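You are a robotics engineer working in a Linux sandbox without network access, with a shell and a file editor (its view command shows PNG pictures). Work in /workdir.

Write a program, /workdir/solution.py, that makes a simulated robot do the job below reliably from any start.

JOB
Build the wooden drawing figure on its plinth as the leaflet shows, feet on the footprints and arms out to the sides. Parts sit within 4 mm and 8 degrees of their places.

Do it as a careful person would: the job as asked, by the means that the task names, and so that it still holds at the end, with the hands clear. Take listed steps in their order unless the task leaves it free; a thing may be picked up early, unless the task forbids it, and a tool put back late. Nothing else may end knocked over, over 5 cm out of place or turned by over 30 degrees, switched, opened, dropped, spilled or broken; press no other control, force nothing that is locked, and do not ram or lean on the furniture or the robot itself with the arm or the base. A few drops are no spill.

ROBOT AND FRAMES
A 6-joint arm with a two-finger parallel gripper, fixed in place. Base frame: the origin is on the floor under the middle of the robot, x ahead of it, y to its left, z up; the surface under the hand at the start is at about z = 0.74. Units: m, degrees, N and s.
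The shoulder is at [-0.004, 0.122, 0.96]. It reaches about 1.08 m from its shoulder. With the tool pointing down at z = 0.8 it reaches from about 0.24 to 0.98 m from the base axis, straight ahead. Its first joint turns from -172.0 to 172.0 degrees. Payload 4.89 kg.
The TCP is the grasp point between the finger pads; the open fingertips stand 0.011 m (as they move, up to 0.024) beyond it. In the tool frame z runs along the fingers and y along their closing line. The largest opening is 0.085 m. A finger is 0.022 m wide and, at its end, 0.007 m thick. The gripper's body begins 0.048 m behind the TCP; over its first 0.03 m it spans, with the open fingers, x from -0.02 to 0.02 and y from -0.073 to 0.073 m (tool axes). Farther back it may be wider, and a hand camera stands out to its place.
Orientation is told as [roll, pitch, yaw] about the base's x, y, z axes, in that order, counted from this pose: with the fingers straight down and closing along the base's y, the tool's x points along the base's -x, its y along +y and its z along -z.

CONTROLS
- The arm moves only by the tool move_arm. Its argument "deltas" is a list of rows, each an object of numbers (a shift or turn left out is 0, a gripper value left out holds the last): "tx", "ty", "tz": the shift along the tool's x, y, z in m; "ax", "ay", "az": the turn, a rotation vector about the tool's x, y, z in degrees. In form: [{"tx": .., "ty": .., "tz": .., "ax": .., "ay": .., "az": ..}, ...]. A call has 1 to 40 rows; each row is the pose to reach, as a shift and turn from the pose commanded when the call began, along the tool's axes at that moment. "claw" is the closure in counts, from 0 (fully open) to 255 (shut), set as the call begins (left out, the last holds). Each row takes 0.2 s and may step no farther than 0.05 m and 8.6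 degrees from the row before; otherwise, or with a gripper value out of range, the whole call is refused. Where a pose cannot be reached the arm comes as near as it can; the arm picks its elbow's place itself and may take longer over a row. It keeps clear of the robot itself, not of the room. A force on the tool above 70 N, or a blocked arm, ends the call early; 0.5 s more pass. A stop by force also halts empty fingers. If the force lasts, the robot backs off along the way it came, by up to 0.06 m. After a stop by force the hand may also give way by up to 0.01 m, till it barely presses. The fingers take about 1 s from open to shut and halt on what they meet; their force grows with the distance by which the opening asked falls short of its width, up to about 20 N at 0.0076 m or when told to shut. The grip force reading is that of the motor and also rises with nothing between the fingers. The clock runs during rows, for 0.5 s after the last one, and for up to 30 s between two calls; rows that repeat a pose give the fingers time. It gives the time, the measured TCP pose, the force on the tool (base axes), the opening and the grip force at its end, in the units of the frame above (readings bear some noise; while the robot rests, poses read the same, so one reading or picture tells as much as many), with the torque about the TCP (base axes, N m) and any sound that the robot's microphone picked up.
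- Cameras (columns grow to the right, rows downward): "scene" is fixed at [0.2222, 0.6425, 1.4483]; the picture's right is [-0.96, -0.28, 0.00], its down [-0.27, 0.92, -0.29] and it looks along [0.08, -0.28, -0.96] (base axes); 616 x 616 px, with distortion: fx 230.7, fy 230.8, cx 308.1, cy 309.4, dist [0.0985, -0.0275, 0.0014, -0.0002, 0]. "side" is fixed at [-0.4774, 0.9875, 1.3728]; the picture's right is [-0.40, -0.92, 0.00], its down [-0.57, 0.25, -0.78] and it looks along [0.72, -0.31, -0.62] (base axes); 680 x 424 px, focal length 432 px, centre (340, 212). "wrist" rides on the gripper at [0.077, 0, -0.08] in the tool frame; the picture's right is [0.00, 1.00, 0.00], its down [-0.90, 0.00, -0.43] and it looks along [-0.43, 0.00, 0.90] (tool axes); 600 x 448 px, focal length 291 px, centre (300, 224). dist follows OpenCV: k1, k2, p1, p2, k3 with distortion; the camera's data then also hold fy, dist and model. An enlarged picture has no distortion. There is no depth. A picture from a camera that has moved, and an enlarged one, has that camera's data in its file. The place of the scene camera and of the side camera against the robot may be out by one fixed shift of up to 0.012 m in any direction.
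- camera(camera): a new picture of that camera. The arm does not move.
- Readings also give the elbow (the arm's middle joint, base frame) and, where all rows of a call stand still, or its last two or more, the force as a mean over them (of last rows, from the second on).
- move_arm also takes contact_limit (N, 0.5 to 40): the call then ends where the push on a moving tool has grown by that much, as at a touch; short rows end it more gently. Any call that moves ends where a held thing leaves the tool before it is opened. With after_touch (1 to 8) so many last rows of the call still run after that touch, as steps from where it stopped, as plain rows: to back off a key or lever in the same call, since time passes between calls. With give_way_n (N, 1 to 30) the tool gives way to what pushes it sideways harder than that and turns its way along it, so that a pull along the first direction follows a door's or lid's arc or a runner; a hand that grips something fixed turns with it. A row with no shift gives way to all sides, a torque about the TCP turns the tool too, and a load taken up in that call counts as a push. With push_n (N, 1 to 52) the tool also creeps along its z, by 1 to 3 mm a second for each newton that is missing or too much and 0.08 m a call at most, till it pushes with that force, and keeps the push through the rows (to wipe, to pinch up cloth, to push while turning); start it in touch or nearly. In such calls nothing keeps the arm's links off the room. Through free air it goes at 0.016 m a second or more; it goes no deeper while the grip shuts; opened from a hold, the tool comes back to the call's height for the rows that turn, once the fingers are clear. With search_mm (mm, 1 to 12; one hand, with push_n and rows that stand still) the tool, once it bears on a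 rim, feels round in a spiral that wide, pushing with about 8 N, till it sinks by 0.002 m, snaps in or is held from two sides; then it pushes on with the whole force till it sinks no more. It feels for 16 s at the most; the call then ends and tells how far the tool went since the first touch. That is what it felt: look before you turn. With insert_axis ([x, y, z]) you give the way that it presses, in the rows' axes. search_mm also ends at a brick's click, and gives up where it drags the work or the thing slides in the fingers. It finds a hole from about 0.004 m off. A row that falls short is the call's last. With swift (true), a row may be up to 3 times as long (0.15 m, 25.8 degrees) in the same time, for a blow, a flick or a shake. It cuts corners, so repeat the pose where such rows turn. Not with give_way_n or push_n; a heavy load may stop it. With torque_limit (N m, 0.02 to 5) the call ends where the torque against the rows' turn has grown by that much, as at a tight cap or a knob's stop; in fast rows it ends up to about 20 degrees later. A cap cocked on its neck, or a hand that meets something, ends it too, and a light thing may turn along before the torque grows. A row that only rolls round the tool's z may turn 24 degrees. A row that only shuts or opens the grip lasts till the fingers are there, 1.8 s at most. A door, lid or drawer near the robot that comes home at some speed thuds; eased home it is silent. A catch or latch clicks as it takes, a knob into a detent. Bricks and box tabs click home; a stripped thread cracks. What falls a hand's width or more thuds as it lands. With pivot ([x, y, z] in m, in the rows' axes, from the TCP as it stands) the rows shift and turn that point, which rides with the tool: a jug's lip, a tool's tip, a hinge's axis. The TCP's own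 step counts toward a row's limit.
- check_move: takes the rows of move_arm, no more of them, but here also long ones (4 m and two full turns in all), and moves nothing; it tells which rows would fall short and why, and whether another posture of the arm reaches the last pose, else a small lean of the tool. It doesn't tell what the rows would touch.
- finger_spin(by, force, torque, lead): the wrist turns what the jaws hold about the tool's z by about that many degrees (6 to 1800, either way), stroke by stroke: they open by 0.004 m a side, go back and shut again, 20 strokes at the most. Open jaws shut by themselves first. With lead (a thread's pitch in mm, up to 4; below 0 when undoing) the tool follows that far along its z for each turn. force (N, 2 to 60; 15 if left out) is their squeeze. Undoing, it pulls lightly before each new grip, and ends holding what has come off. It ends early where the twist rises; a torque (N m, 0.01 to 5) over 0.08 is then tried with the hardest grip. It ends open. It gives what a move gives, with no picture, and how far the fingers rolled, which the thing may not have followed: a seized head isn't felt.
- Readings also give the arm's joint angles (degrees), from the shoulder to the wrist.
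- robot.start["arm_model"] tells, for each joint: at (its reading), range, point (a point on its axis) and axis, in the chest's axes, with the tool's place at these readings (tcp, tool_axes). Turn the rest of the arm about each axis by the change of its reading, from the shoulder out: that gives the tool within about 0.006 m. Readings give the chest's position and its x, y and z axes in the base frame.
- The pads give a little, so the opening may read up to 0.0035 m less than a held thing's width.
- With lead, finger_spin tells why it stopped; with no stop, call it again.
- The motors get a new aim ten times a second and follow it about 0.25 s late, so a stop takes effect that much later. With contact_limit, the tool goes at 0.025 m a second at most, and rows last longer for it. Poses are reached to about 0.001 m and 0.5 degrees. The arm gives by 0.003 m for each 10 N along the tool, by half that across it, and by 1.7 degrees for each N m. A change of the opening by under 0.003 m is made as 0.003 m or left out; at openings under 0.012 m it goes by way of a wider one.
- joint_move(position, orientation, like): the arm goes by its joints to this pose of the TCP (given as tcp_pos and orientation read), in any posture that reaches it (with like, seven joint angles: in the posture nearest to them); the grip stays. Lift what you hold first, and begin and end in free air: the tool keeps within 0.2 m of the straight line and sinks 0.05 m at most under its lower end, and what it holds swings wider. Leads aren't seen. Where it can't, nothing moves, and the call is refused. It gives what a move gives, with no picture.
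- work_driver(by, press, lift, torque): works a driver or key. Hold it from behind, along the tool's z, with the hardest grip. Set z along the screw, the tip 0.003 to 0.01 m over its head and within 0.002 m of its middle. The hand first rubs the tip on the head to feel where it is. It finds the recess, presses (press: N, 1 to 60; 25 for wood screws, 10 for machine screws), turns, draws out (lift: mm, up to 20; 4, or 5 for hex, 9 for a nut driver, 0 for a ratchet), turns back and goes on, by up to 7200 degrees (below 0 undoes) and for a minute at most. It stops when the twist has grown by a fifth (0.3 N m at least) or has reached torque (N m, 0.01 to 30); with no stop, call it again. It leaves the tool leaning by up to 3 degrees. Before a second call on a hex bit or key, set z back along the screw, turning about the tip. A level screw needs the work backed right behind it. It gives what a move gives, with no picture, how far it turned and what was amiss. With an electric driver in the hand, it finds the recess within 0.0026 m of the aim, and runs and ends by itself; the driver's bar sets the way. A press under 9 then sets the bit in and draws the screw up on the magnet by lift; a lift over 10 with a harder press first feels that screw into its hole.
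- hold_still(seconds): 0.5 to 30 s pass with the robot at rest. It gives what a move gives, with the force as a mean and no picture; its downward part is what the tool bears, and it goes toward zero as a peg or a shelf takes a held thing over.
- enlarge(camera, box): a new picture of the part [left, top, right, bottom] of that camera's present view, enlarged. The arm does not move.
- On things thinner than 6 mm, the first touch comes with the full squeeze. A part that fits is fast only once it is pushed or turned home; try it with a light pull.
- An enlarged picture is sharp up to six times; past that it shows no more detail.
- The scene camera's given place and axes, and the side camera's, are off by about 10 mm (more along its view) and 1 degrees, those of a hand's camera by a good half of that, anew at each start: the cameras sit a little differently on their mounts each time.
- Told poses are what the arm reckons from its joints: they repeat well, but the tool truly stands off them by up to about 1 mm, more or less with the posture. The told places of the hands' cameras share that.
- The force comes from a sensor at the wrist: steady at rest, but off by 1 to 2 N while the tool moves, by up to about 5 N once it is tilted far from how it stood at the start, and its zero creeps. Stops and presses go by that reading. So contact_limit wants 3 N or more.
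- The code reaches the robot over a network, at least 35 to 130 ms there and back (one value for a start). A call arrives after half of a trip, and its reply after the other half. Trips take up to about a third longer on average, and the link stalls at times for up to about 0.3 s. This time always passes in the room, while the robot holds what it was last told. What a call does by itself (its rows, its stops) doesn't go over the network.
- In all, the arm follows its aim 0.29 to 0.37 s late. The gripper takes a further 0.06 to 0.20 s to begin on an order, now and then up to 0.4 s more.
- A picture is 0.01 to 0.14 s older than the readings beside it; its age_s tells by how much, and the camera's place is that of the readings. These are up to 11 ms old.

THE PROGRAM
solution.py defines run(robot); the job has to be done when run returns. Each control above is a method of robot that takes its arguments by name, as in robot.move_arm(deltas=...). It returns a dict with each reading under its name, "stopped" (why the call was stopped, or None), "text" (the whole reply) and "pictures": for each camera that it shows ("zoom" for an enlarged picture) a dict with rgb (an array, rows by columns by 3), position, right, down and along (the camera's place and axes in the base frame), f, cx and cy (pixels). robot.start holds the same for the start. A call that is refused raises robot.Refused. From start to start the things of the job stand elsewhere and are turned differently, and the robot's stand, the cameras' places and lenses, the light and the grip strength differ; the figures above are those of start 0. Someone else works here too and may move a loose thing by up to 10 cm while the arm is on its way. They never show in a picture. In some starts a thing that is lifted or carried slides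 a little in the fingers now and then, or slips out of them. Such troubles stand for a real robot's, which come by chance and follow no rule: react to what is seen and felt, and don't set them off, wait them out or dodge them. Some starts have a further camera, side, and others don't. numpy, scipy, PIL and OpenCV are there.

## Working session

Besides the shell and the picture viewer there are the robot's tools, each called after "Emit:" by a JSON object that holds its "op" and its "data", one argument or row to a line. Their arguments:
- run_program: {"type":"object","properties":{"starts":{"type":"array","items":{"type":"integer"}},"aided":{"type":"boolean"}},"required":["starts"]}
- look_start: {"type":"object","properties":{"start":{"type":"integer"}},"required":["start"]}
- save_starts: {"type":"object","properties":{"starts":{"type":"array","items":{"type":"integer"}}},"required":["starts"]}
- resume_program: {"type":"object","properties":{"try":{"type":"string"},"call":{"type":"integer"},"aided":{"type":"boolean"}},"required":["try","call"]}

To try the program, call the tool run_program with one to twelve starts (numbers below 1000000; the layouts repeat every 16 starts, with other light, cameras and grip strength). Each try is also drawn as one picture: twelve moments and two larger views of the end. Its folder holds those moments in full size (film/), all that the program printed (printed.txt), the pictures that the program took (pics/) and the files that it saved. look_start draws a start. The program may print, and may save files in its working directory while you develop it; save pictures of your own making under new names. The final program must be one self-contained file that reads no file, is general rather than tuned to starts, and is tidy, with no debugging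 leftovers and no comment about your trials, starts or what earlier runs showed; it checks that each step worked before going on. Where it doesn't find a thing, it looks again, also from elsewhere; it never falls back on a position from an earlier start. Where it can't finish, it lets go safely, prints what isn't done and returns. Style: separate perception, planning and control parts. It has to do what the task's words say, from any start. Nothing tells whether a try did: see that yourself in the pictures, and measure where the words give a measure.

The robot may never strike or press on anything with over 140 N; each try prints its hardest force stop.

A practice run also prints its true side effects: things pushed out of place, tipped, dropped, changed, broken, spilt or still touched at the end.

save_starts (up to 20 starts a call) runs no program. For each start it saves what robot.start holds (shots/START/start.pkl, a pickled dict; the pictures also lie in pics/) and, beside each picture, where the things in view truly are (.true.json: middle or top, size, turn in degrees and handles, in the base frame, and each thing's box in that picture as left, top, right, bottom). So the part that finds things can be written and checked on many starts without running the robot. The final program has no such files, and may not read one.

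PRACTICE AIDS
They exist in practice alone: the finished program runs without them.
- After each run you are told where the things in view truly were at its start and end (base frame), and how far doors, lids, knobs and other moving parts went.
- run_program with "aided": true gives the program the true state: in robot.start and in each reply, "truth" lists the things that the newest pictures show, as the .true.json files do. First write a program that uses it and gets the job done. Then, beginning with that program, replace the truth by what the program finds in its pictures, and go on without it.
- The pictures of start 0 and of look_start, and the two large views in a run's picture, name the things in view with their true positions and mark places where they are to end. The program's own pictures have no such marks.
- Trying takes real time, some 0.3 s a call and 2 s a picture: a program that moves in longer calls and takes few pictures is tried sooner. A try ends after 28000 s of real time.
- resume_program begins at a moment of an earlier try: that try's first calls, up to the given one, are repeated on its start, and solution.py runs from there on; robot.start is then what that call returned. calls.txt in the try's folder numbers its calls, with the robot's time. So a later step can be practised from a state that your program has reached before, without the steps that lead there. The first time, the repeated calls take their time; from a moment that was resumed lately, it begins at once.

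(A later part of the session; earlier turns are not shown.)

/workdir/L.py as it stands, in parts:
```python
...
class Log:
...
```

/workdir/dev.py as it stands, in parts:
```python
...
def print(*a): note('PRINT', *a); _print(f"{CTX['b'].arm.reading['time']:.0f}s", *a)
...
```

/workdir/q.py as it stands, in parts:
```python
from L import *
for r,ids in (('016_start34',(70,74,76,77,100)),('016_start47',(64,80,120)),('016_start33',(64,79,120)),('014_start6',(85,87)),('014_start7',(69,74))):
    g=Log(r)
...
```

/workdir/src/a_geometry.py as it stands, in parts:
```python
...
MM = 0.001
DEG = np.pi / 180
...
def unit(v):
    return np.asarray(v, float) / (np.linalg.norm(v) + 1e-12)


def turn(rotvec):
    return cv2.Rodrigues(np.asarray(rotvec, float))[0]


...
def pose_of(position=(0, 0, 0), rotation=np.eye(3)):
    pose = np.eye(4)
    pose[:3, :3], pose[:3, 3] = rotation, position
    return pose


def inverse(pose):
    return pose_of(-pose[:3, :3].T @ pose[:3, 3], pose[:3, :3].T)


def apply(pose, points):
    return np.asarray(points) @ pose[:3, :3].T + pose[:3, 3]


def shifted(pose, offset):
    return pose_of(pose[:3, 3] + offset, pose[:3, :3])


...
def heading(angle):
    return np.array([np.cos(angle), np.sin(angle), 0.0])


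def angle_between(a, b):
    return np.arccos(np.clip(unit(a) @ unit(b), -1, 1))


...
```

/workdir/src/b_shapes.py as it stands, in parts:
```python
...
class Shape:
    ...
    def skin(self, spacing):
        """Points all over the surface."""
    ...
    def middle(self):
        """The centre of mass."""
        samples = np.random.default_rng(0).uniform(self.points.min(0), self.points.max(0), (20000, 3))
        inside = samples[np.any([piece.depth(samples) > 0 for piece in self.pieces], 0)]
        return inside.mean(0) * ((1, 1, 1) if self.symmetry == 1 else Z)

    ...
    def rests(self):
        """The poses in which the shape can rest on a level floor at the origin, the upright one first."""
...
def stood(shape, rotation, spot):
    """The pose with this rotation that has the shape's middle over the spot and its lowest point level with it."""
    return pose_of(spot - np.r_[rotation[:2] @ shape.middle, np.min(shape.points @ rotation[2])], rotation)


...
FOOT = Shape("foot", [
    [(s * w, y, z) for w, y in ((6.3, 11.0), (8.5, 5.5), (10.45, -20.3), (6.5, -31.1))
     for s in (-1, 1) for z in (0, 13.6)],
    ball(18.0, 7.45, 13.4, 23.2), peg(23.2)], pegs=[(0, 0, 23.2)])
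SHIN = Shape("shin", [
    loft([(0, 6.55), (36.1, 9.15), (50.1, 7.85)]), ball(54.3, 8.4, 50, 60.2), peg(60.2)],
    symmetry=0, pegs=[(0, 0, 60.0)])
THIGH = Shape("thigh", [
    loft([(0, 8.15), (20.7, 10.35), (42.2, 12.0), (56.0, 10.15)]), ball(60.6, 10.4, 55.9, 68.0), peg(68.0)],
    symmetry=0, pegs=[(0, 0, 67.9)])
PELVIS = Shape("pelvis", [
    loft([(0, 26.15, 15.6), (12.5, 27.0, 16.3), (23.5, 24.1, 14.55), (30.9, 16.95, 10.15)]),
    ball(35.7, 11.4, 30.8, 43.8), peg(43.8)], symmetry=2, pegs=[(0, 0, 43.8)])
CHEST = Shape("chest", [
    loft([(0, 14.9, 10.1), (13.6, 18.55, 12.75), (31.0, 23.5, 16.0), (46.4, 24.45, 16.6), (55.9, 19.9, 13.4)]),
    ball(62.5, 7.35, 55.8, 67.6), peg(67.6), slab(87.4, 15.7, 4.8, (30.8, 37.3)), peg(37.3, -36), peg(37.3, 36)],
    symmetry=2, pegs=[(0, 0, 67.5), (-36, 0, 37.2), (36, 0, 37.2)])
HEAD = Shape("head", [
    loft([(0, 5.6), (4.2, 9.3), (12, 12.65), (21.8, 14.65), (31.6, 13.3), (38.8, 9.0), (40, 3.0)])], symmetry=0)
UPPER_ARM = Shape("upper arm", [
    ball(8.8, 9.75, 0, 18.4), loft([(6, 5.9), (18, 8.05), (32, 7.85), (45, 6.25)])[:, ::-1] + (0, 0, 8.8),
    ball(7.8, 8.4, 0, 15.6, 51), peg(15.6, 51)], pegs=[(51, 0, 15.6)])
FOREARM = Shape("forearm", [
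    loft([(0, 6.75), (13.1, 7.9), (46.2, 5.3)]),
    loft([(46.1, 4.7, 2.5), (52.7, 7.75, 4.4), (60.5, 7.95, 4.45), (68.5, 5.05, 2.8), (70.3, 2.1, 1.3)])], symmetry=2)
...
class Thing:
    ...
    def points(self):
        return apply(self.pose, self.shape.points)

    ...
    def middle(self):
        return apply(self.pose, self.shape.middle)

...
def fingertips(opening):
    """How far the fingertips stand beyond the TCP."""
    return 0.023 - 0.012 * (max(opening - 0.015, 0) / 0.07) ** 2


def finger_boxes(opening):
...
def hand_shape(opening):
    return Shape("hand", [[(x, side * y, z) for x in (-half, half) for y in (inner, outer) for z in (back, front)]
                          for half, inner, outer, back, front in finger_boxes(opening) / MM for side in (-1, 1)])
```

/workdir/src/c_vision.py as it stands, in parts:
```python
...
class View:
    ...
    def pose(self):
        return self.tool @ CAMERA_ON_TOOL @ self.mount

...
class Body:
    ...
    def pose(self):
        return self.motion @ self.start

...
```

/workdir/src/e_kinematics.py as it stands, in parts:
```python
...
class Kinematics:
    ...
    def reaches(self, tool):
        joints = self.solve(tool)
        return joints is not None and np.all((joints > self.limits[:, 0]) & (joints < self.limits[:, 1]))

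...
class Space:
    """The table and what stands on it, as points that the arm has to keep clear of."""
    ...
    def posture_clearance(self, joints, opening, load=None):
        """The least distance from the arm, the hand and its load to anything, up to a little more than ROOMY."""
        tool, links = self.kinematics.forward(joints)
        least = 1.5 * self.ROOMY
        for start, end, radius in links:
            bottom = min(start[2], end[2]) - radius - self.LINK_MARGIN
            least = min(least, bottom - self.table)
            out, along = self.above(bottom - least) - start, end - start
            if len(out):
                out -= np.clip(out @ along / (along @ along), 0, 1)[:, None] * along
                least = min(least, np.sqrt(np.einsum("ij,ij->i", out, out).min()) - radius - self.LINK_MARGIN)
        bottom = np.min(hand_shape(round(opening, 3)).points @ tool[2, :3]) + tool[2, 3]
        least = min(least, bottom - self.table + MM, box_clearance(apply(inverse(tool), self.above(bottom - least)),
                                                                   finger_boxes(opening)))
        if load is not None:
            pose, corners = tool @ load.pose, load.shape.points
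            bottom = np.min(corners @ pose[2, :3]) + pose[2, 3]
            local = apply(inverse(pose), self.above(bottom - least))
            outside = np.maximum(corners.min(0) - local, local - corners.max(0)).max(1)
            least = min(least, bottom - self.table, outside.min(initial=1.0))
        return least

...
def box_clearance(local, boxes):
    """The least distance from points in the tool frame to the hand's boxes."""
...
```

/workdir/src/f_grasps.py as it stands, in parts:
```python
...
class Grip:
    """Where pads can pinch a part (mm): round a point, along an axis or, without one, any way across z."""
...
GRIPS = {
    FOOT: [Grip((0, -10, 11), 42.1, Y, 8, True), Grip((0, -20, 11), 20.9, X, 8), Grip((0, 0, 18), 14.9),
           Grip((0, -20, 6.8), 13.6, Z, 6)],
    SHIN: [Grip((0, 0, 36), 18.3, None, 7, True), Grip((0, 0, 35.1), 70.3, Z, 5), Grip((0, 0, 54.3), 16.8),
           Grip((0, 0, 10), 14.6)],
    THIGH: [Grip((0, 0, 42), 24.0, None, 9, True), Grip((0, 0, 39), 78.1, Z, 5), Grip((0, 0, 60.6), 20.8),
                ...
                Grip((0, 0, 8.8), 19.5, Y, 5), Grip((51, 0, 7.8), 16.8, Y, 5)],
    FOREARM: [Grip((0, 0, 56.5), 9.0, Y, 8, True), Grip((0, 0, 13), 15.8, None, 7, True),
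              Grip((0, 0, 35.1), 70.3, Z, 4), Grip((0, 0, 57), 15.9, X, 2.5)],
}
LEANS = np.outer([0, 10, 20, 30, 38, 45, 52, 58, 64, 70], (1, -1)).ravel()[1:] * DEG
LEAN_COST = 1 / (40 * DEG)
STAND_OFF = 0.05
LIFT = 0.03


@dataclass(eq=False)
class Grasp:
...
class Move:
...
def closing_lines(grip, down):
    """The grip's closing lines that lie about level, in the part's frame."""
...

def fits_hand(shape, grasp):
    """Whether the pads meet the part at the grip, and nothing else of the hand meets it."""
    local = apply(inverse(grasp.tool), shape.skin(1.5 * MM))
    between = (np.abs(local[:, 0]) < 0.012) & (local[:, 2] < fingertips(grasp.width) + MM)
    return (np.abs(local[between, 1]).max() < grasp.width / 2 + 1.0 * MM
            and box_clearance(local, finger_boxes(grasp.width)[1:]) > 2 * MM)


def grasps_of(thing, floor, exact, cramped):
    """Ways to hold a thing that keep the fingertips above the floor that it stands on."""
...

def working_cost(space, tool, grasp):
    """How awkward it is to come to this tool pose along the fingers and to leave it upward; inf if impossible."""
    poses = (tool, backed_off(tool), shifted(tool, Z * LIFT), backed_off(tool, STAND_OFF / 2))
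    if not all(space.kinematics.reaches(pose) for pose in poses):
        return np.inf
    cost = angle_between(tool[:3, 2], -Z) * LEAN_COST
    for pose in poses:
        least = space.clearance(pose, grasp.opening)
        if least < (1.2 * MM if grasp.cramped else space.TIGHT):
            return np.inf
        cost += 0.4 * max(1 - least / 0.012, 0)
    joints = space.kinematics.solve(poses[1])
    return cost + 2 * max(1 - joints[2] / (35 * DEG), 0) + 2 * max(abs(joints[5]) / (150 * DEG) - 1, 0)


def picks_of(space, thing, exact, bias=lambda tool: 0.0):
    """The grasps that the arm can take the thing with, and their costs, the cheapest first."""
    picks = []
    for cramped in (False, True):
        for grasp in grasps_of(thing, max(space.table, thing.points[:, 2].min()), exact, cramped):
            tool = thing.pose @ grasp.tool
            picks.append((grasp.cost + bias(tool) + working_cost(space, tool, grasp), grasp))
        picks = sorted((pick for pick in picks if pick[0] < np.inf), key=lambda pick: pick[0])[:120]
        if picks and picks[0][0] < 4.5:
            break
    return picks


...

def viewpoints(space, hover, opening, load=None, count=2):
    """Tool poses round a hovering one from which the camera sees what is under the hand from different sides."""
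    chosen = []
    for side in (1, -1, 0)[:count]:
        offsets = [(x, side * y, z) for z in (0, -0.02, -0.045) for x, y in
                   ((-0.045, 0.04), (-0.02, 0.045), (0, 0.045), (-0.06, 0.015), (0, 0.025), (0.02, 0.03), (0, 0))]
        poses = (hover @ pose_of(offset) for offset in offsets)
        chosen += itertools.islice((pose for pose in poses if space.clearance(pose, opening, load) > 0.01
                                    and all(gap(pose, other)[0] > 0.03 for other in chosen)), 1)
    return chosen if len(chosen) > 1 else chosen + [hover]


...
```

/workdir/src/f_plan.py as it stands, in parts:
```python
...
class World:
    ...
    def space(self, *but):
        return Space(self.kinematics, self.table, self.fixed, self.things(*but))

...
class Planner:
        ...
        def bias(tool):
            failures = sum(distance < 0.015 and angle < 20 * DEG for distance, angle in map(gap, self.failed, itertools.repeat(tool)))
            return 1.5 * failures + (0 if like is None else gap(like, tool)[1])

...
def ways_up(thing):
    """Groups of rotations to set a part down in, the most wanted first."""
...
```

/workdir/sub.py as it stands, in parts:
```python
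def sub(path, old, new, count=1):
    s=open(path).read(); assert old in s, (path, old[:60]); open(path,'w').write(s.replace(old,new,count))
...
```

```bash
cd /workdir && cat e2.py L.py dev.py build.sh sub.py
```

```text
# offline: random landing places -> can the planner bring the part to its seat?
from L import *
import random
def scenario(g,seed):
    rng=np.random.default_rng(seed)
    first=next(i for i,t in g.tags() if 'take' in t); w=world_at(g,first); P=w.plinth
    k=int(rng.integers(1,14)) if len(sys.argv)<5 else int(sys.argv[4])
    for st in w.steps[1:k+1]:
        t=min([t for t in w.loose if t.shape is st.shape],key=lambda t:rng.random()); w.loose.remove(t)
        if st is not w.steps[k]: st.thing=Thing(st.shape,st.drawn(P))
    st=w.steps[k]; sh=st.shape
    pts=np.concatenate([w.fixed]+[apply(o.pose,o.shape.skin(.002)) for o in w.things()]); pts=pts[pts[:,2]<w.table+.05]
    board=w.fixed[np.abs(w.fixed[:,2]-w.table-BOARD_HEIGHT)<1e-5]; tree=cKDTree(np.r_[pts,board-Z*.004,board-Z*.008])
    while True:
        rest=sh.rests[int(rng.integers(1,len(sh.rests))) if rng.random()<.85 else 0]; yaw=rng.random()*6.283
        s=rng.random(); spot=np.r_[(s*t.middle+(1-s)*P[:3,3])[:2]+rng.normal(size=2)*.04,w.table]
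        pose=stood(sh,turn(Z*yaw)@rest[:3,:3],spot); d=lambda p: tree.query(apply(p,sh.skin(.003)))[0].min()
        if d(pose)>.004 and np.linalg.norm(spot-P[:3,3])>.07 and cKDTree(board[:,:2]).query(spot[:2])[0]>.006: break
    way=unit(np.cross(Z,pose[:3,2])) if not sh.symmetry or sh is FOREARM else heading(rng.random()*6.283)
    if np.linalg.norm(way)<.5: way=X
    way=way*rng.choice([-1,1]); touch=False
    for n in range(int(rng.random()*(.25 if not sh.symmetry or sh is FOREARM else .06)/.001)):
        nxt=shifted(pose,way*.001)
        if d(nxt)<.0017: touch=True; break
        pose=nxt
    th=Thing(sh,pose); w.loose.append(th)
    return w,st,th,touch
def solve(w,st,th):
    pl=Planner(w); seq=[]; twins=[t for t in w.loose if t.shape is st.shape and t is not th]
    for n in range(6):
        moves=None
        for plan in (pl.fitting,pl.staging,pl.clearing):
            m=plan(th,st)
            if m: break
        if not m: return seq+['NONE']
        ln=[round(angle_between((p@m.grasp.tool)[:3,2],-Z)/DEG) for p in (m.thing.pose,m.goal)]
        seq.append(f"{'fit' if m.step else 'clear' if m.thing is not th else 'up' if m.goal[2,2]>.85 else 'lie'}{'!' if m.grasp.cramped else ''}({m.grasp.width*1000:.0f},{ln[0]},{ln[1]})")
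        if m.step: return seq
        R=m.goal[:3,:3]
        if R[2,2]>.85: R=swing(R[:,2],Z)@R
        m.thing.pose=stood(m.thing.shape,R,np.r_[apply(m.goal,m.thing.shape.middle)[:2],w.table])
    return seq+['LOOP']
if __name__=='__main__':
    G=[Log(r) for r in sys.argv[1].split(',')]
    for seed in range(int(sys.argv[2]),int(sys.argv[3])):
        g=G[seed%len(G)]; w,st,th,touch=scenario(g,seed); loc=apply(inverse(w.plinth),th.middle); down=-th.pose[2,:3]; t0=time.time()
        r=np.linalg.norm((th.middle-w.kinematics.base)[:2]); seq=solve(w,st,th)
        print(seed,st.name,loc[:2],'r%.2f'%r,'down',down.round(1),'T' if touch else '',' '.join(seq),'%.0fs'%(time.time()-t0),flush=True)
import sys, types, pickle, time, glob
src = ''.join(open(f).read() for f in sorted(glob.glob('/workdir/src/*.py')))
exec(compile(src, 'sol', 'exec'), globals())
np.set_printoptions(precision=2, suppress=True, linewidth=170)
SH = {s.name: s for s in (FOOT, SHIN, THIGH, PELVIS, CHEST, HEAD, UPPER_ARM, FOREARM, PLINTH)}
class Log:
    def __init__(s, r):
        s.L, s.start, s.misc = pickle.load(open(glob.glob(f'/workdir/runs/{r}/log.pkl')[0], 'rb'))
        s.kin = Kinematics(s.start)
    def view(s, i, mount=None):
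        tag, pic, tool, m, white, opening, load, things = s.L[i]
        pic = dict(pic, rgb=cv2.imdecode(pic['jpg'], 1))
        sc = [Thing(hand_shape(round(opening, 3)), tool)] + ([Thing(SH[load[0]], tool @ load[1])] if load else [])
        v = View(pic, tool, m if mount is None else mount, sc); v.white = white; v.index = i
        return v
    def load(s, i): l = s.L[i][6]; return l and Thing(SH[l[0]], l[1])
    def things(s, i): return [Thing(SH[n], p) for n, p in s.L[i][7]]
    def tags(s): return [(i, l[0]) for i, l in enumerate(s.L)]
def overlay(v,things,others=(),gamma=1,label=''):
    im=(255*(v.rgb[:,:,::-1]/255.)**gamma).astype(np.uint8).copy()
    for t in things:
        sc=v.pixel_size(t.pose[:3,3])
        pts,nr,lk=outline(v,t,list(things)+list(others),max(4,.0007/sc))
        if not len(pts): continue
        off,w=find_edges(v,v.project(pts),nr,lk,max(3,.0008/sc))
        met=np.max(w*(np.abs(off)*sc<max(.0003,sc)),1)
        for u,m in zip(v.project(pts),met):
            cv2.circle(im,tuple(np.round(u).astype(int).tolist()),1,(0,255,0) if m>.2 else (0,200,255) if m>.08 else (0,0,255),-1)
    if label: cv2.putText(im,str(label),(5,25),0,.7,(255,0,255),2)
    return im
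def sheet(ims,cols,path='v/a.png',scale=1):
    ims=[cv2.resize(i,ims[0].shape[1::-1]) for i in ims]
    while len(ims)%cols: ims.append(ims[0]*0)
    im=np.vstack([np.hstack(ims[i:i+cols]) for i in range(0,len(ims),cols)])
    cv2.imwrite(path,cv2.resize(im,None,fx=scale,fy=scale,interpolation=cv2.INTER_AREA))
def ps(P): return f'{P[:3,3]*1000} rv {turn_vector(P[:3,:3])/DEG}'
def world_at(g,i):
    w=World(g.kin); w.table=g.misc['table']; w.fixed=g.misc['fixed']; w.spots=g.misc['spots']; w.margins=g.misc['margins']
    T=g.things(i); P=T[0].pose
    for st in w.steps:
        for t in T:
            if t.shape is st.shape and np.linalg.norm(t.pose[:3,3]-st.drawn(P)[:3,3])<.012 and not st.thing: st.thing=t; T.remove(t); break
    w.loose=T
    return w
def why(space,tool,grasp):
    k=space.kinematics; out=[]
    for p in (tool, backed_off(tool), shifted(tool, Z*LIFT), backed_off(tool, STAND_OFF/2)):
        j=k.solve(p)
        out.append('far' if j is None else 'lim'+str(np.nonzero((j<=k.limits[:,0])|(j>=k.limits[:,1]))[0]) if not k.reaches(p) else '%.1f'%(1000*space.clearance(p,grasp.opening)))
    return out


# ---------------- development hooks (not part of the final program) ----------------
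import pickle, time as _time
np.set_printoptions(precision=2, suppress=True, linewidth=200)
LOG, NOTES, CTX = [], [], {}
def note(*a):
    NOTES.append(f"[{CTX['b'].arm.reading['time']:.0f}|{len(LOG)}] " + ' '.join(str(x) for x in a))
def ps(P): return f'{P[:3,3]*1000} rv {turn_vector(P[:3,:3])/DEG}'
def _wrap(owner, name, after=None, before=None):
    old = owner[name] if isinstance(owner, dict) else getattr(owner, name)
    def new(*a, **k):
        if before: before(*a, **k)
        r = old(*a, **k)
        if after: after(r, *a, **k)
        return r
    if isinstance(owner, dict): owner[name] = new
    else: setattr(owner, name, new)
G = globals()
def _look(v, arm, *a, **k):
    import sys
    f = sys._getframe(2); names = []
    while f and len(names) < 3:
        if not f.f_code.co_name.startswith('<') and f.f_code.co_name != 'new': names.append(f.f_code.co_name)
        f = f.f_back
    v.index = len(LOG); w = CTX['b'].world
    LOG.append(('/'.join(names), dict(jpg=cv2.imencode('.jpg', v.rgb, [1, 97, cv2.IMWRITE_JPEG_SAMPLING_FACTOR, cv2.IMWRITE_JPEG_SAMPLING_FACTOR_444])[1], f=v.focal, cx=v.centre[0]+.5, cy=v.centre[1]+.5), v.tool, v.mount, v.white, arm.opening,
                arm.load and (arm.load.shape.name, arm.load.pose), [(t.shape.name, t.pose) for t in w.things()]))
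_wrap(Arm, 'look', _look)
idx = lambda views: [v.index for v in views]
_wrap(G, 'calibrate', lambda r, *a: note('calib', ps(r[0]), 'plinth', ps(r[1].pose), round(r[1].support, 2)))
_wrap(G, 'identify', lambda r, v, g, o: note('ident', idx(v), g[0].middle[:2], ' '.join(f'{s.name}{"" if t.upright else "~"}:{m:.2f}' for s, (m, t) in sorted(r.items(), key=lambda x: -x[1][0])[:3])))
_wrap(G, 'share_out', lambda r, *a: note('found', [t.shape.name + ('' if t.upright else '~') for t in r]))
_wrap(G, 'still_there', lambda r, v, t, o: r or note('gone', t.shape.name, t.middle))
_wrap(G, 'stray_wood', lambda r, v, *a: r and note('stray', v.index))
def _held(r, view, load):
    vs = [view.from_tool()]; spin = .05*(load.shape.symmetry > 0); pads = pose_of(Z*.015)
    for n, sp in (('tight', [.0003, .0007, .0004, .025, .007, spin]), ('loose', [.0015, .0007, .0015, .025, .03, spin])):
        b = fit(vs, load, sp, pads); d = b.pose[:3, 3] - load.pose[:3, 3]; ray = unit(load.pose[:3, 3] - vs[0].pose[:3, 3])
        note('  held', view.index, n, b.state[:3]*1000, b.state[3:]/DEG, 'perp %.2f ray %.2f' % (1000*(d @ np.cross(Y, ray)), 1000*(d@ray)), round(b.support, 2), round(b.length*1000))
    if not r[1]: note('  SLID', ps(inverse(pads) @ r[0].pose @ inverse(load.pose) @ pads), round(r[0].support, 2))
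_wrap(G, 'fit_held', _held)
def _fig(r, views, steps, others):
    P = CTX['b'].world.plinth
    for st, b in r.items():
        note('  fig', idx(views), st.name, 'state', b.state[:3]*1000, 'off', ps(inverse(st.drawn(P)) @ st.thing.pose), round(b.support, 2), round(b.length*1000))
_wrap(G, 'fit_figure', _fig)
def _loc(self, views, thing):
    b = fit_loose(views, thing, self.world.things(thing)); n = fit_loose(views[-1:], Thing(thing.shape, b.pose), self.world.things(thing), .1)
    note('  locate', idx(views), thing.shape.name, b.state[:3]*1000, b.state[3:]/DEG, round(b.support, 2), round(n.support, 2))
_wrap(Scout, 'locate', before=_loc)
_wrap(Builder, 'carry_out', before=lambda s, m: note('=====', m.step.name if m.step else 'stage ' + m.thing.shape.name, m.thing.middle, 'cost %.2f' % m.cost, 'lean %d -> %d' % tuple(angle_between((p @ m.grasp.tool)[:3, 2], -Z)/DEG for p in (m.thing.pose, m.goal)), 'w', m.grasp.width, 'to', m.goal[:3, 3]))
_wrap(Arm, 'grip', lambda r, a, t, g: note('  grip', r, a.opening, round(g.width, 4), 'F', a.force))
_wrap(Arm, 'release', before=lambda a: note('  release F', a.force))
_old_send = Arm.send
def _send(a, *x, **k):
    f0 = a.force
    try:
        r = _old_send(a, *x, **k)
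        if k.get('contact_limit') == 9: note('  INSERT err', (a.pose - x[0][-1])[:3, 3]*1000, 'dF tool', a.pose[:3, :3].T @ (a.force - f0))
        if not r and not a.reading['stopped']: note('  SHORT', ps(x[0][-1]), ps(a.pose), a.reading['text'][:300])
        return r
    finally:
        heard = [l for l in a.reading['text'].split('\n') if 'heard' in l]
        if a.reading['stopped'] or heard: note('  STOP', str(a.reading['stopped'])[:60], heard, round(a.opening, 4), a.pose[:3, 3]*1000, a.force)
Arm.send = _send
_wrap(Scout, 'review', before=lambda s, p: note('REVIEW', p))
_wrap(Scout, 'search', before=lambda s, p: note('search', p))
_print = print
def print(*a): note('PRINT', *a); _print(f"{CTX['b'].arm.reading['time']:.0f}s", *a)
_wrap(Builder, '__init__', lambda r, b, robot: CTX.update(b=b))
_run = run
def run(robot):
    try: _run(robot)
    finally:
        open('notes.txt', 'w').write('\n'.join(NOTES)); w = CTX['b'].world
        pickle.dump((LOG, {k: v for k, v in robot.start.items() if k in ('arm_model', 'chest position', 'chest axes')}, dict(fixed=w.fixed, spots=w.spots, margins=w.margins, table=w.table)), open('log.pkl', 'wb'))
#!/bin/bash
cd /workdir; cat src/*.py "$@" > solution.py; python3 -c "import solution"
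def sub(path, old, new, count=1):
    s=open(path).read(); assert old in s, (path, old[:60]); open(path,'w').write(s.replace(old,new,count))
def between(path, a, b, new):
    s=open(path).read(); i=s.index(a); j=s.index(b,i) if b else len(s); open(path,'w').write(s[:i]+new+s[j:])
```

```bash
cd /workdir && cat > e3.py <<'EOF'
# which grasps upright each rest in free space?
from L import *
g=Log('016_start33'); K=g.kin; sp=Space(K,.74,np.zeros((0,3)),[])
spot=K.base*(1,1,0)+heading(.6)*float(sys.argv[1])+Z*.74
yaws=np.arange(0,360,20)*DEG
for sh in (FOOT,SHIN,THIGH,PELVIS,CHEST,HEAD,UPPER_ARM,FOREARM):
    for rest in sh.rests[1:]:
        th=Thing(sh,stood(sh,rest[:3,:3],spot)); print(sh.name,'down',(-th.pose[2,:3]).round(2),'mid z %.1f'%(1000*(th.middle[2]-.74)))
        for cr in (False,True):
            out={}
            for gr in grasps_of(th,.74,False,cr):
                n1=None
                for stage,rots in enumerate(list(ways_up(th))[:-1]):
                    n2=sum(working_cost(sp,stood(sh,turn(Z*y)@R,spot)@gr.tool,gr)<np.inf for R in rots[:1] for y in yaws if (R@gr.tool[:3,2])[2]<-.3)
                    if n2:
                        n1=sum(working_cost(sp,stood(sh,turn(Z*y)@rest[:3,:3],spot)@gr.tool,gr)<np.inf for y in yaws)
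                        if n1:
                            key=(stage,round(gr.width*1000),round(angle_between((th.pose@gr.tool)[:3,2],-Z)/DEG),round(angle_between(rots[0]@gr.tool[:3,2],-Z)/DEG))
                            out[key]=max(out.get(key,(0,0)),(n1,n2))
                        break
            s=min([k[0] for k in out],default=9)
            print('   ',cr,' '.join(f'{k}:{v[0]}/{v[1]}'.replace(' ','') for k,v in sorted(out.items()) if k[0]<=s+1),flush=True)
EOF
time OMP_NUM_THREADS=1 python3 e3.py 0.55
```

```text
foot down [ 1.    0.08 -0.  ] mid z 9.5
    False (0,42,70,20):8/17
    True (0,42,70,20):8/17 (1,42,52,24):15/17 (1,42,58,18):13/17 (1,42,64,12):9/17
foot down [-1.    0.08 -0.  ] mid z 9.6
    False (0,42,70,20):9/17
    True (0,42,70,20):9/17 (1,42,52,24):16/17 (1,42,58,18):13/17 (1,42,64,12):9/17
foot down [ 0.   -0.56  0.83] mid z 16.6
    False 
    True 
foot down [-0.  1. -0.] mid z 19.7
    False (1,21,10,66):16/9 (1,21,20,56):16/13 (1,21,30,46):16/16 (1,21,38,38):16/16 (1,21,45,31):16/16 (1,21,52,24):15/16 (1,21,58,18):13/16 (1,21,64,12):9/16 (1,21,70,6):9/16 (2,21,0,62):16/9 (2,21,10,72):16/9 (2,21,20,42):16/16 (2,21,30,32):16/16
    True (0,21,20,70):16/9 (0,21,30,60):16/11 (0,21,38,52):16/15 (0,21,45,45):16/16 (0,21,52,38):15/16 (0,21,58,32):13/16 (0,21,64,26):9/16 (0,21,70,20):9/16 (1,21,10,66):16/9 (1,21,20,56):16/13 (1,21,30,46):16/16 (1,21,38,38):16/16 (1,21,45,31):16/16 (1,21,52,24):15/16 (1,21,58,18):13/16 (1,21,64,12):9/16 (1,21,70,6):9/16
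foot down [-0. -1. -0.] mid z 22.4
    False (0,21,70,20):9/16 (1,21,45,31):16/16 (1,21,52,24):15/16 (1,21,58,18):13/16 (1,21,64,12):9/16
    True (0,21,20,70):16/9 (0,21,64,26):9/16 (0,21,70,20):9/16 (1,21,10,66):16/9 (1,21,20,56):16/13 (1,21,30,46):16/16 (1,21,38,38):16/16 (1,21,45,31):16/16 (1,21,52,24):15/16 (1,21,58,18):13/16 (1,21,64,12):9/16 (1,21,70,6):9/16
shin down [ 0.99 -0.08 -0.07] mid z 8.8
    False (0,17,20,66):16/10 (0,17,30,56):17/12 (0,17,38,48):17/15 (0,17,45,41):17/16 (0,17,52,34):16/16 (0,17,58,28):12/16 (0,17,64,22):9/16 (0,17,70,16):8/16 (0,18,20,66):16/9 (0,18,30,56):16/14 (0,18,38,48):17/15 (0,18,45,41):17/16 (0,18,52,34):16/16 (0,18,58,28):12/16 (0,18,64,22):9/16 (0,18,70,16):9/16
    True (0,17,20,66):16/10 (0,17,30,56):17/12 (0,17,38,48):17/15 (0,17,45,41):17/16 (0,17,52,34):16/16 (0,17,58,28):13/16 (0,17,64,22):9/16 (0,17,70,16):8/16 (0,18,20,66):16/9 (0,18,30,56):16/14 (0,18,38,48):17/15 (0,18,45,41):17/16 (0,18,52,34):16/16 (0,18,58,28):12/16 (0,18,64,22):9/16 (0,18,70,16):9/16
thigh down [-0.85  0.52 -0.08] mid z 11.5
    False (0,21,20,66):16/11 (0,21,30,56):17/12 (0,21,38,48):17/16 (0,21,45,41):17/16 (0,21,52,34):13/16 (0,21,58,28):13/16 (0,21,64,22):9/16 (0,21,70,16):7/16 (0,24,20,66):16/9 (0,24,30,56):16/14 (0,24,38,48):17/16 (0,24,45,41):16/16 (0,24,52,34):14/16 (0,24,58,28):13/16 (0,24,64,22):9/16 (0,24,70,16):9/16
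    True (0,21,20,66):17/8 (0,21,30,56):17/12 (0,21,38,48):17/16 (0,21,45,41):17/16 (0,21,52,34):14/16 (0,21,58,28):13/16 (0,21,64,22):9/16 (0,21,70,16):7/16 (0,24,20,66):16/9 (0,24,30,56):16/14 (0,24,38,48):17/16 (0,24,45,41):16/16 (0,24,52,34):14/16 (0,24,58,28):13/16 (0,24,64,22):9/16 (0,24,70,16):9/16
pelvis down [0.05 0.99 0.16] mid z 15.4
    False (0,54,64,35):9/16 (0,54,70,29):8/16 (1,54,20,67):16/9 (1,54,30,57):16/13 (1,54,38,49):16/16 (1,54,52,35):14/16 (1,54,58,29):12/16
    True (0,54,30,69):16/9 (0,54,38,61):16/9 (0,54,58,41):12/16 (0,54,64,35):9/16 (0,54,70,29):8/16 (1,54,20,67):16/9 (1,54,45,42):17/16 (1,54,52,35):14/16 (1,54,58,29):12/16 (1,54,64,23):9/16 (1,54,70,17):8/16
chest down [ 0.05  0.98 -0.18] mid z 16.0
    False 
    True (0,15,10,69):16/9 (0,15,20,59):17/11 (0,15,30,49):17/15 (0,15,38,41):17/16 (0,15,45,34):16/16 (0,15,52,27):14/16 (0,15,58,21):13/16 (0,15,64,15):9/16 (0,15,70,9):7/16 (1,15,10,65):17/7
head down [-0.51 -0.84 -0.2 ] mid z 14.2
    False (0,29,10,68):17/8 (0,29,20,58):17/12 (0,29,30,48):16/17 (0,29,38,40):17/15 (0,29,45,33):17/16 (0,29,52,26):15/17 (0,29,58,20):12/17 (0,29,64,14):9/17 (0,29,70,8):8/17
    True (0,29,10,68):17/8 (0,29,20,58):17/14 (0,29,30,48):16/17 (0,29,38,40):17/15 (0,29,45,33):17/16 (0,29,52,26):15/17 (0,29,58,20):13/17 (0,29,64,14):9/17 (0,29,70,8):8/17
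head down [ 0. -0.  1.] mid z 18.8
    False (1,29,70,32):8/16
    True (1,29,30,72):17/8 (1,29,38,64):15/10 (1,29,38,65):16/9 (1,29,58,44):12/15 (1,29,64,38):9/16 (1,29,64,40):9/16 (1,29,64,41):9/15 (1,29,70,32):8/16 (1,29,70,34):9/16 (1,29,70,35):8/16
upper arm down [0.04 0.94 0.33] mid z 8.7
    False (3,69,10,68):17/9 (3,69,64,6):9/16 (3,69,70,12):8/16
    True (3,69,2,58):16/11 (3,69,10,68):17/9 (3,69,45,13):17/16 (3,69,52,6):14/16 (3,69,58,1):12/16 (3,69,64,6):9/16 (3,69,70,12):8/16
upper arm down [ 0.02  0.97 -0.22] mid z 9.0
    False (0,69,58,19):11/16 (0,69,64,13):9/16 (0,69,70,7):9/16 (1,69,52,19):15/16
    True (0,69,64,13):9/16 (0,69,70,7):9/16 (1,69,1,71):16/9 (1,69,52,19):15/16 (1,69,58,13):12/16
upper arm down [ 0.04 -0.94  0.33] mid z 9.0
    False 
    True 
upper arm down [ 0.02  0.78 -0.63] mid z 9.3
    False (0,69,20,71):16/9 (0,69,38,13):16/16 (0,69,45,6):16/16 (0,69,52,1):15/16 (0,69,58,7):11/16 (0,69,64,13):9/16 (0,69,70,19):9/16 (1,69,10,55):16/13 (1,69,30,15):16/16
    True (0,69,1,51):16/15 (0,69,10,61):16/10 (0,69,20,71):16/9 (0,69,38,13):16/16 (0,69,45,6):16/16 (0,69,52,1):15/16 (0,69,58,7):12/16 (0,69,64,13):9/16 (0,69,70,19):9/16 (1,69,10,35):16/16 (1,69,10,55):16/13 (1,69,30,15):16/16
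upper arm down [ 0.02 -0.97 -0.22] mid z 9.3
    False (0,69,58,19):12/16 (0,69,64,13):9/16 (0,69,70,7):9/16 (1,69,52,19):15/16
    True (0,69,64,13):9/16 (0,69,70,7):9/16 (1,69,1,71):16/9 (1,69,52,19):15/16 (1,69,58,13):12/16
upper arm down [ 0.02 -0.78 -0.63] mid z 9.5
    False (0,69,20,71):16/9 (0,69,38,13):16/16 (0,69,45,6):16/16 (0,69,52,1):15/16 (0,69,58,7):11/16 (0,69,64,13):9/16 (0,69,70,19):9/16 (1,69,10,55):16/13 (1,69,30,15):16/16
    True (0,69,1,51):16/15 (0,69,10,61):16/10 (0,69,20,71):16/9 (0,69,38,13):16/16 (0,69,45,6):16/16 (0,69,52,1):15/16 (0,69,58,7):12/16 (0,69,64,13):9/16 (0,69,70,19):9/16 (1,69,10,35):16/16 (1,69,10,55):16/13 (1,69,30,15):16/16
forearm down [-0.04 -1.    0.07] mid z 6.7
    False (0,16,70,24):8/16
    True (0,16,64,30):9/16 (0,16,70,24):8/16
forearm down [-0.43  0.9   0.06] mid z 7.0
    False (0,16,70,23):8/16
    True (0,16,64,29):9/16 (0,16,70,23):8/16
forearm down [0.52 0.85 0.05] mid z 7.1
    False (0,16,70,23):8/17
    True (0,16,64,29):8/16 (0,16,70,23):8/17
forearm down [ 0.8  -0.59  0.02] mid z 7.6
    False (0,16,70,21):8/16
    True (0,16,64,27):9/16 (0,16,70,21):8/16
forearm down [-0.85 -0.52  0.01] mid z 7.6
    False (0,16,70,21):9/16
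    True (0,16,64,27):9/16 (0,16,70,21):9/16
forearm down [ 0.99 -0.14  0.  ] mid z 7.9
    False (0,16,70,20):9/16
    True (0,16,64,26):9/16 (0,16,70,20):9/16
real	0m38.813s
user	0m38.306s
sys	0m0.448s
```

```bash
cd /workdir && mkdir -p old/v17 && cp src/*.py old/v17/ && cat > q.py <<'EOF'
from sub import *
p='src/f_grasps.py'
sub(p,'''    FOREARM: [Grip((0, 0, 56.5), 9.0, Y, 8, True), Grip((0, 0, 13), 15.8, None, 7, True),
              Grip((0, 0, 35.1), 70.3, Z, 4), Grip((0, 0, 57), 15.9, X, 2.5)],''','''    FOREARM: [Grip((0, 0, 56.5), 9.0, Y, 8, True), Grip((0, 0, 15), 15.6, None, 7, True),
              Grip((0, 0, 24), 15.2, None, 5), Grip((0, 0, 35.1), 70.3, Z, 4), Grip((0, 0, 57), 15.9, X, 2.5)],'''.replace('(0, 0, 15), 15.6','(0, 0, 13), 15.8'))
sub(p,'''LIFT = 0.03
''','''LIFT = 0.03
FLOOR_GAP = 2.2 * MM  # under the fingertips
''')
between(p,'def fits_hand','def working_cost','''def hand_bottom(tool, opening):
    return np.min(hand_shape(round(opening, 3)).points @ tool[2, :3]) + tool[2, 3]


def fits_hand(shape, grasp):
    """Whether the pads meet the part at the grip, and nothing else of the hand meets it."""
    local = apply(inverse(grasp.tool), shape.skin(1.5 * MM))
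    between = (np.abs(local[:, 0]) < 0.012) & (local[:, 2] < fingertips(grasp.width) + MM)
    return (np.abs(local[between, 1]).max() < grasp.width / 2 + 1.0 * MM
            and box_clearance(local, finger_boxes(grasp.width)[1:]) > 2 * MM)


def grasps_of(thing, exact):
    """For each way to come at a thing, the grasps that differ in where the pads meet it and how wide they open."""
    down = -thing.pose[2, :3]
    for rank, grip in enumerate(GRIPS[thing.shape]):
        width = grip.width * MM
        pads = [(grip.depth, 0)] + [(min(grip.depth, depth), aside)
                                    for depth, aside in ((5, 0), (4.5, 4), (4.5, -4), (4, 7), (4, -7))]
        leans = LEANS[:7] if exact else LEANS[:13] if thing.upright else LEANS
        for y, lean in itertools.product(closing_lines(grip, down) if grip.exact or not exact else (), leans):
            z = turn(y * lean) @ unit(down - (down @ y) * y)
            frame = pose_of(np.array(grip.point) * MM, np.c_[np.cross(y, z), y, z])
            cost = abs(lean) / (20 * DEG) + 1.3 * min(rank, 2)
            yield [Grasp(frame @ pose_of((aside * MM, 0, depth * MM - fingertips(width))), width,
                         cost + 0.1 * abs(aside) + 0.5 * (depth < grip.depth) + 1.5 * cramped, cramped)
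                   for cramped in (False, True) for depth, aside in pads]


''')
between(p,'def picks_of','def viewpoints','''def picks_of(space, thing, exact, bias=lambda grasp: 0.0):
    """The grasps that the arm can take the thing with, and their costs, the cheapest first."""
    picks, floor = [], max(space.table, thing.points[:, 2].min())
    for grasps in grasps_of(thing, exact):
        if not space.kinematics.reaches(thing.pose @ grasps[0].tool):
            continue
        options = [(grasp.cost + bias(grasp), grasp) for grasp in grasps
                   if hand_bottom(thing.pose @ grasp.tool, grasp.width) > floor + FLOOR_GAP]
        for cost, grasp in sorted(options, key=lambda option: option[0]):
            cost += working_cost(space, thing.pose @ grasp.tool, grasp) if cost < np.inf else 0
            if cost < np.inf and fits_hand(thing.shape, grasp):
                picks.append((cost, grasp))
                break
    return sorted(picks, key=lambda pick: pick[0])[:120]


def fall_height(table, goal, grasp):
    """How far over its goal a part has to be let go for the fingertips to stay off the table."""
    return max(table + FLOOR_GAP - hand_bottom(goal @ grasp.tool, grasp.width), 0)


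def landing_cost(thing, rotation, grasp):
    """How risky it is to let a part go on the table with this rotation: only a squat one may fall a little."""
    goal = Thing(thing.shape, stood(thing.shape, rotation, (0, 0, 0)))
    if (goal.pose @ grasp.tool)[2, 2] > -0.3:
        return np.inf
    fall = fall_height(0, goal.pose, grasp)
    return fall / (2.5 * MM) if fall <= (8 * MM if goal.middle[2] < 0.02 else 0) else np.inf


def best_move(space, thing, picks, goals, extra=lambda tool: 0.0):
    """The cheapest way to take the thing to one of the goals in one grasp, or None."""
    options = [(cost + extra(tool), angle_between(tool[:3, 2], -Z) * LEAN_COST, grasp, goal)
               for cost, grasp in picks for goal in goals for tool in [goal @ grasp.tool]]
    best = Move(thing, None, None, np.inf)
    for cost, least, grasp, goal in sorted(options, key=lambda option: option[0] + option[1])[:1000]:
        if cost + least >= best.cost - 0.02:
            break
        goal = shifted(goal, Z * fall_height(space.table, goal, grasp))
        cost += working_cost(space, goal @ grasp.tool, grasp)
        if cost < best.cost:
            best = Move(thing, grasp, goal, cost)
    return best if best.grasp else None


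''')
p='src/e_kinematics.py'
sub(p,"bottom = np.min(hand_shape(round(opening, 3)).points @ tool[2, :3]) + tool[2, 3]","bottom = hand_bottom(tool, opening)")
s=open('src/f_grasps.py').read(); blk='''def hand_bottom(tool, opening):
    return np.min(hand_shape(round(opening, 3)).points @ tool[2, :3]) + tool[2, 3]


'''
sub('src/f_grasps.py',blk,'')
open('src/b_shapes.py','a').write(blk)
EOF
python3 q.py; tail -15 src/b_shapes.py; sed -n 1,200p src/f_plan.py | grep -n "def " 
```

```text
                     (0.016, side + 0.003, side + 0.024, -0.048, tip - 0.034),
                     (0.02, side + 0.003, min(side + 0.045, 0.068), -0.048, tip - 0.048),
                     (0.02, -0.001, min(side + 0.055, 0.073), -0.08, -0.048)])


@functools.lru_cache(maxsize=None)
def hand_shape(opening):
    return Shape("hand", [[(x, side * y, z) for x in (-half, half) for y in (inner, outer) for z in (back, front)]
                          for half, inner, outer, back, front in finger_boxes(opening) / MM for side in (-1, 1)])


def hand_bottom(tool, opening):
    return np.min(hand_shape(round(opening, 3)).points @ tool[2, :3]) + tool[2, 3]


6:    def __init__(self, kinematics):
14:    def plinth(self):
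18:    def figure(self):
22:    def open_steps(self):
26:    def missing(self):
31:    def things(self, *but):
34:    def space(self, *but):
37:    def wary_space(self, *but, turn_of=None):
47:    def take_out(self, step):
52:    def borne_by(self, step):
60:    def linked(self, step):
68:    def __init__(self, world):
73:    def next_move(self, step):
82:    def early_move(self, step):
93:    def again(self, move, like):
100:    def picks(self, thing, exact, like=None):
101:        def bias(tool):
108:    def last_turn(self, thing):
111:    def fitting(self, thing, step, like=None):
118:        def blindness(_, tool):
126:    def staging(self, thing, _=None, like=None):
130:    def setting_down(self, thing, picks):
145:    def clearing(self, thing, _=None):
153:    def open_spots(self, thing):
170:def ways_up(thing):
```

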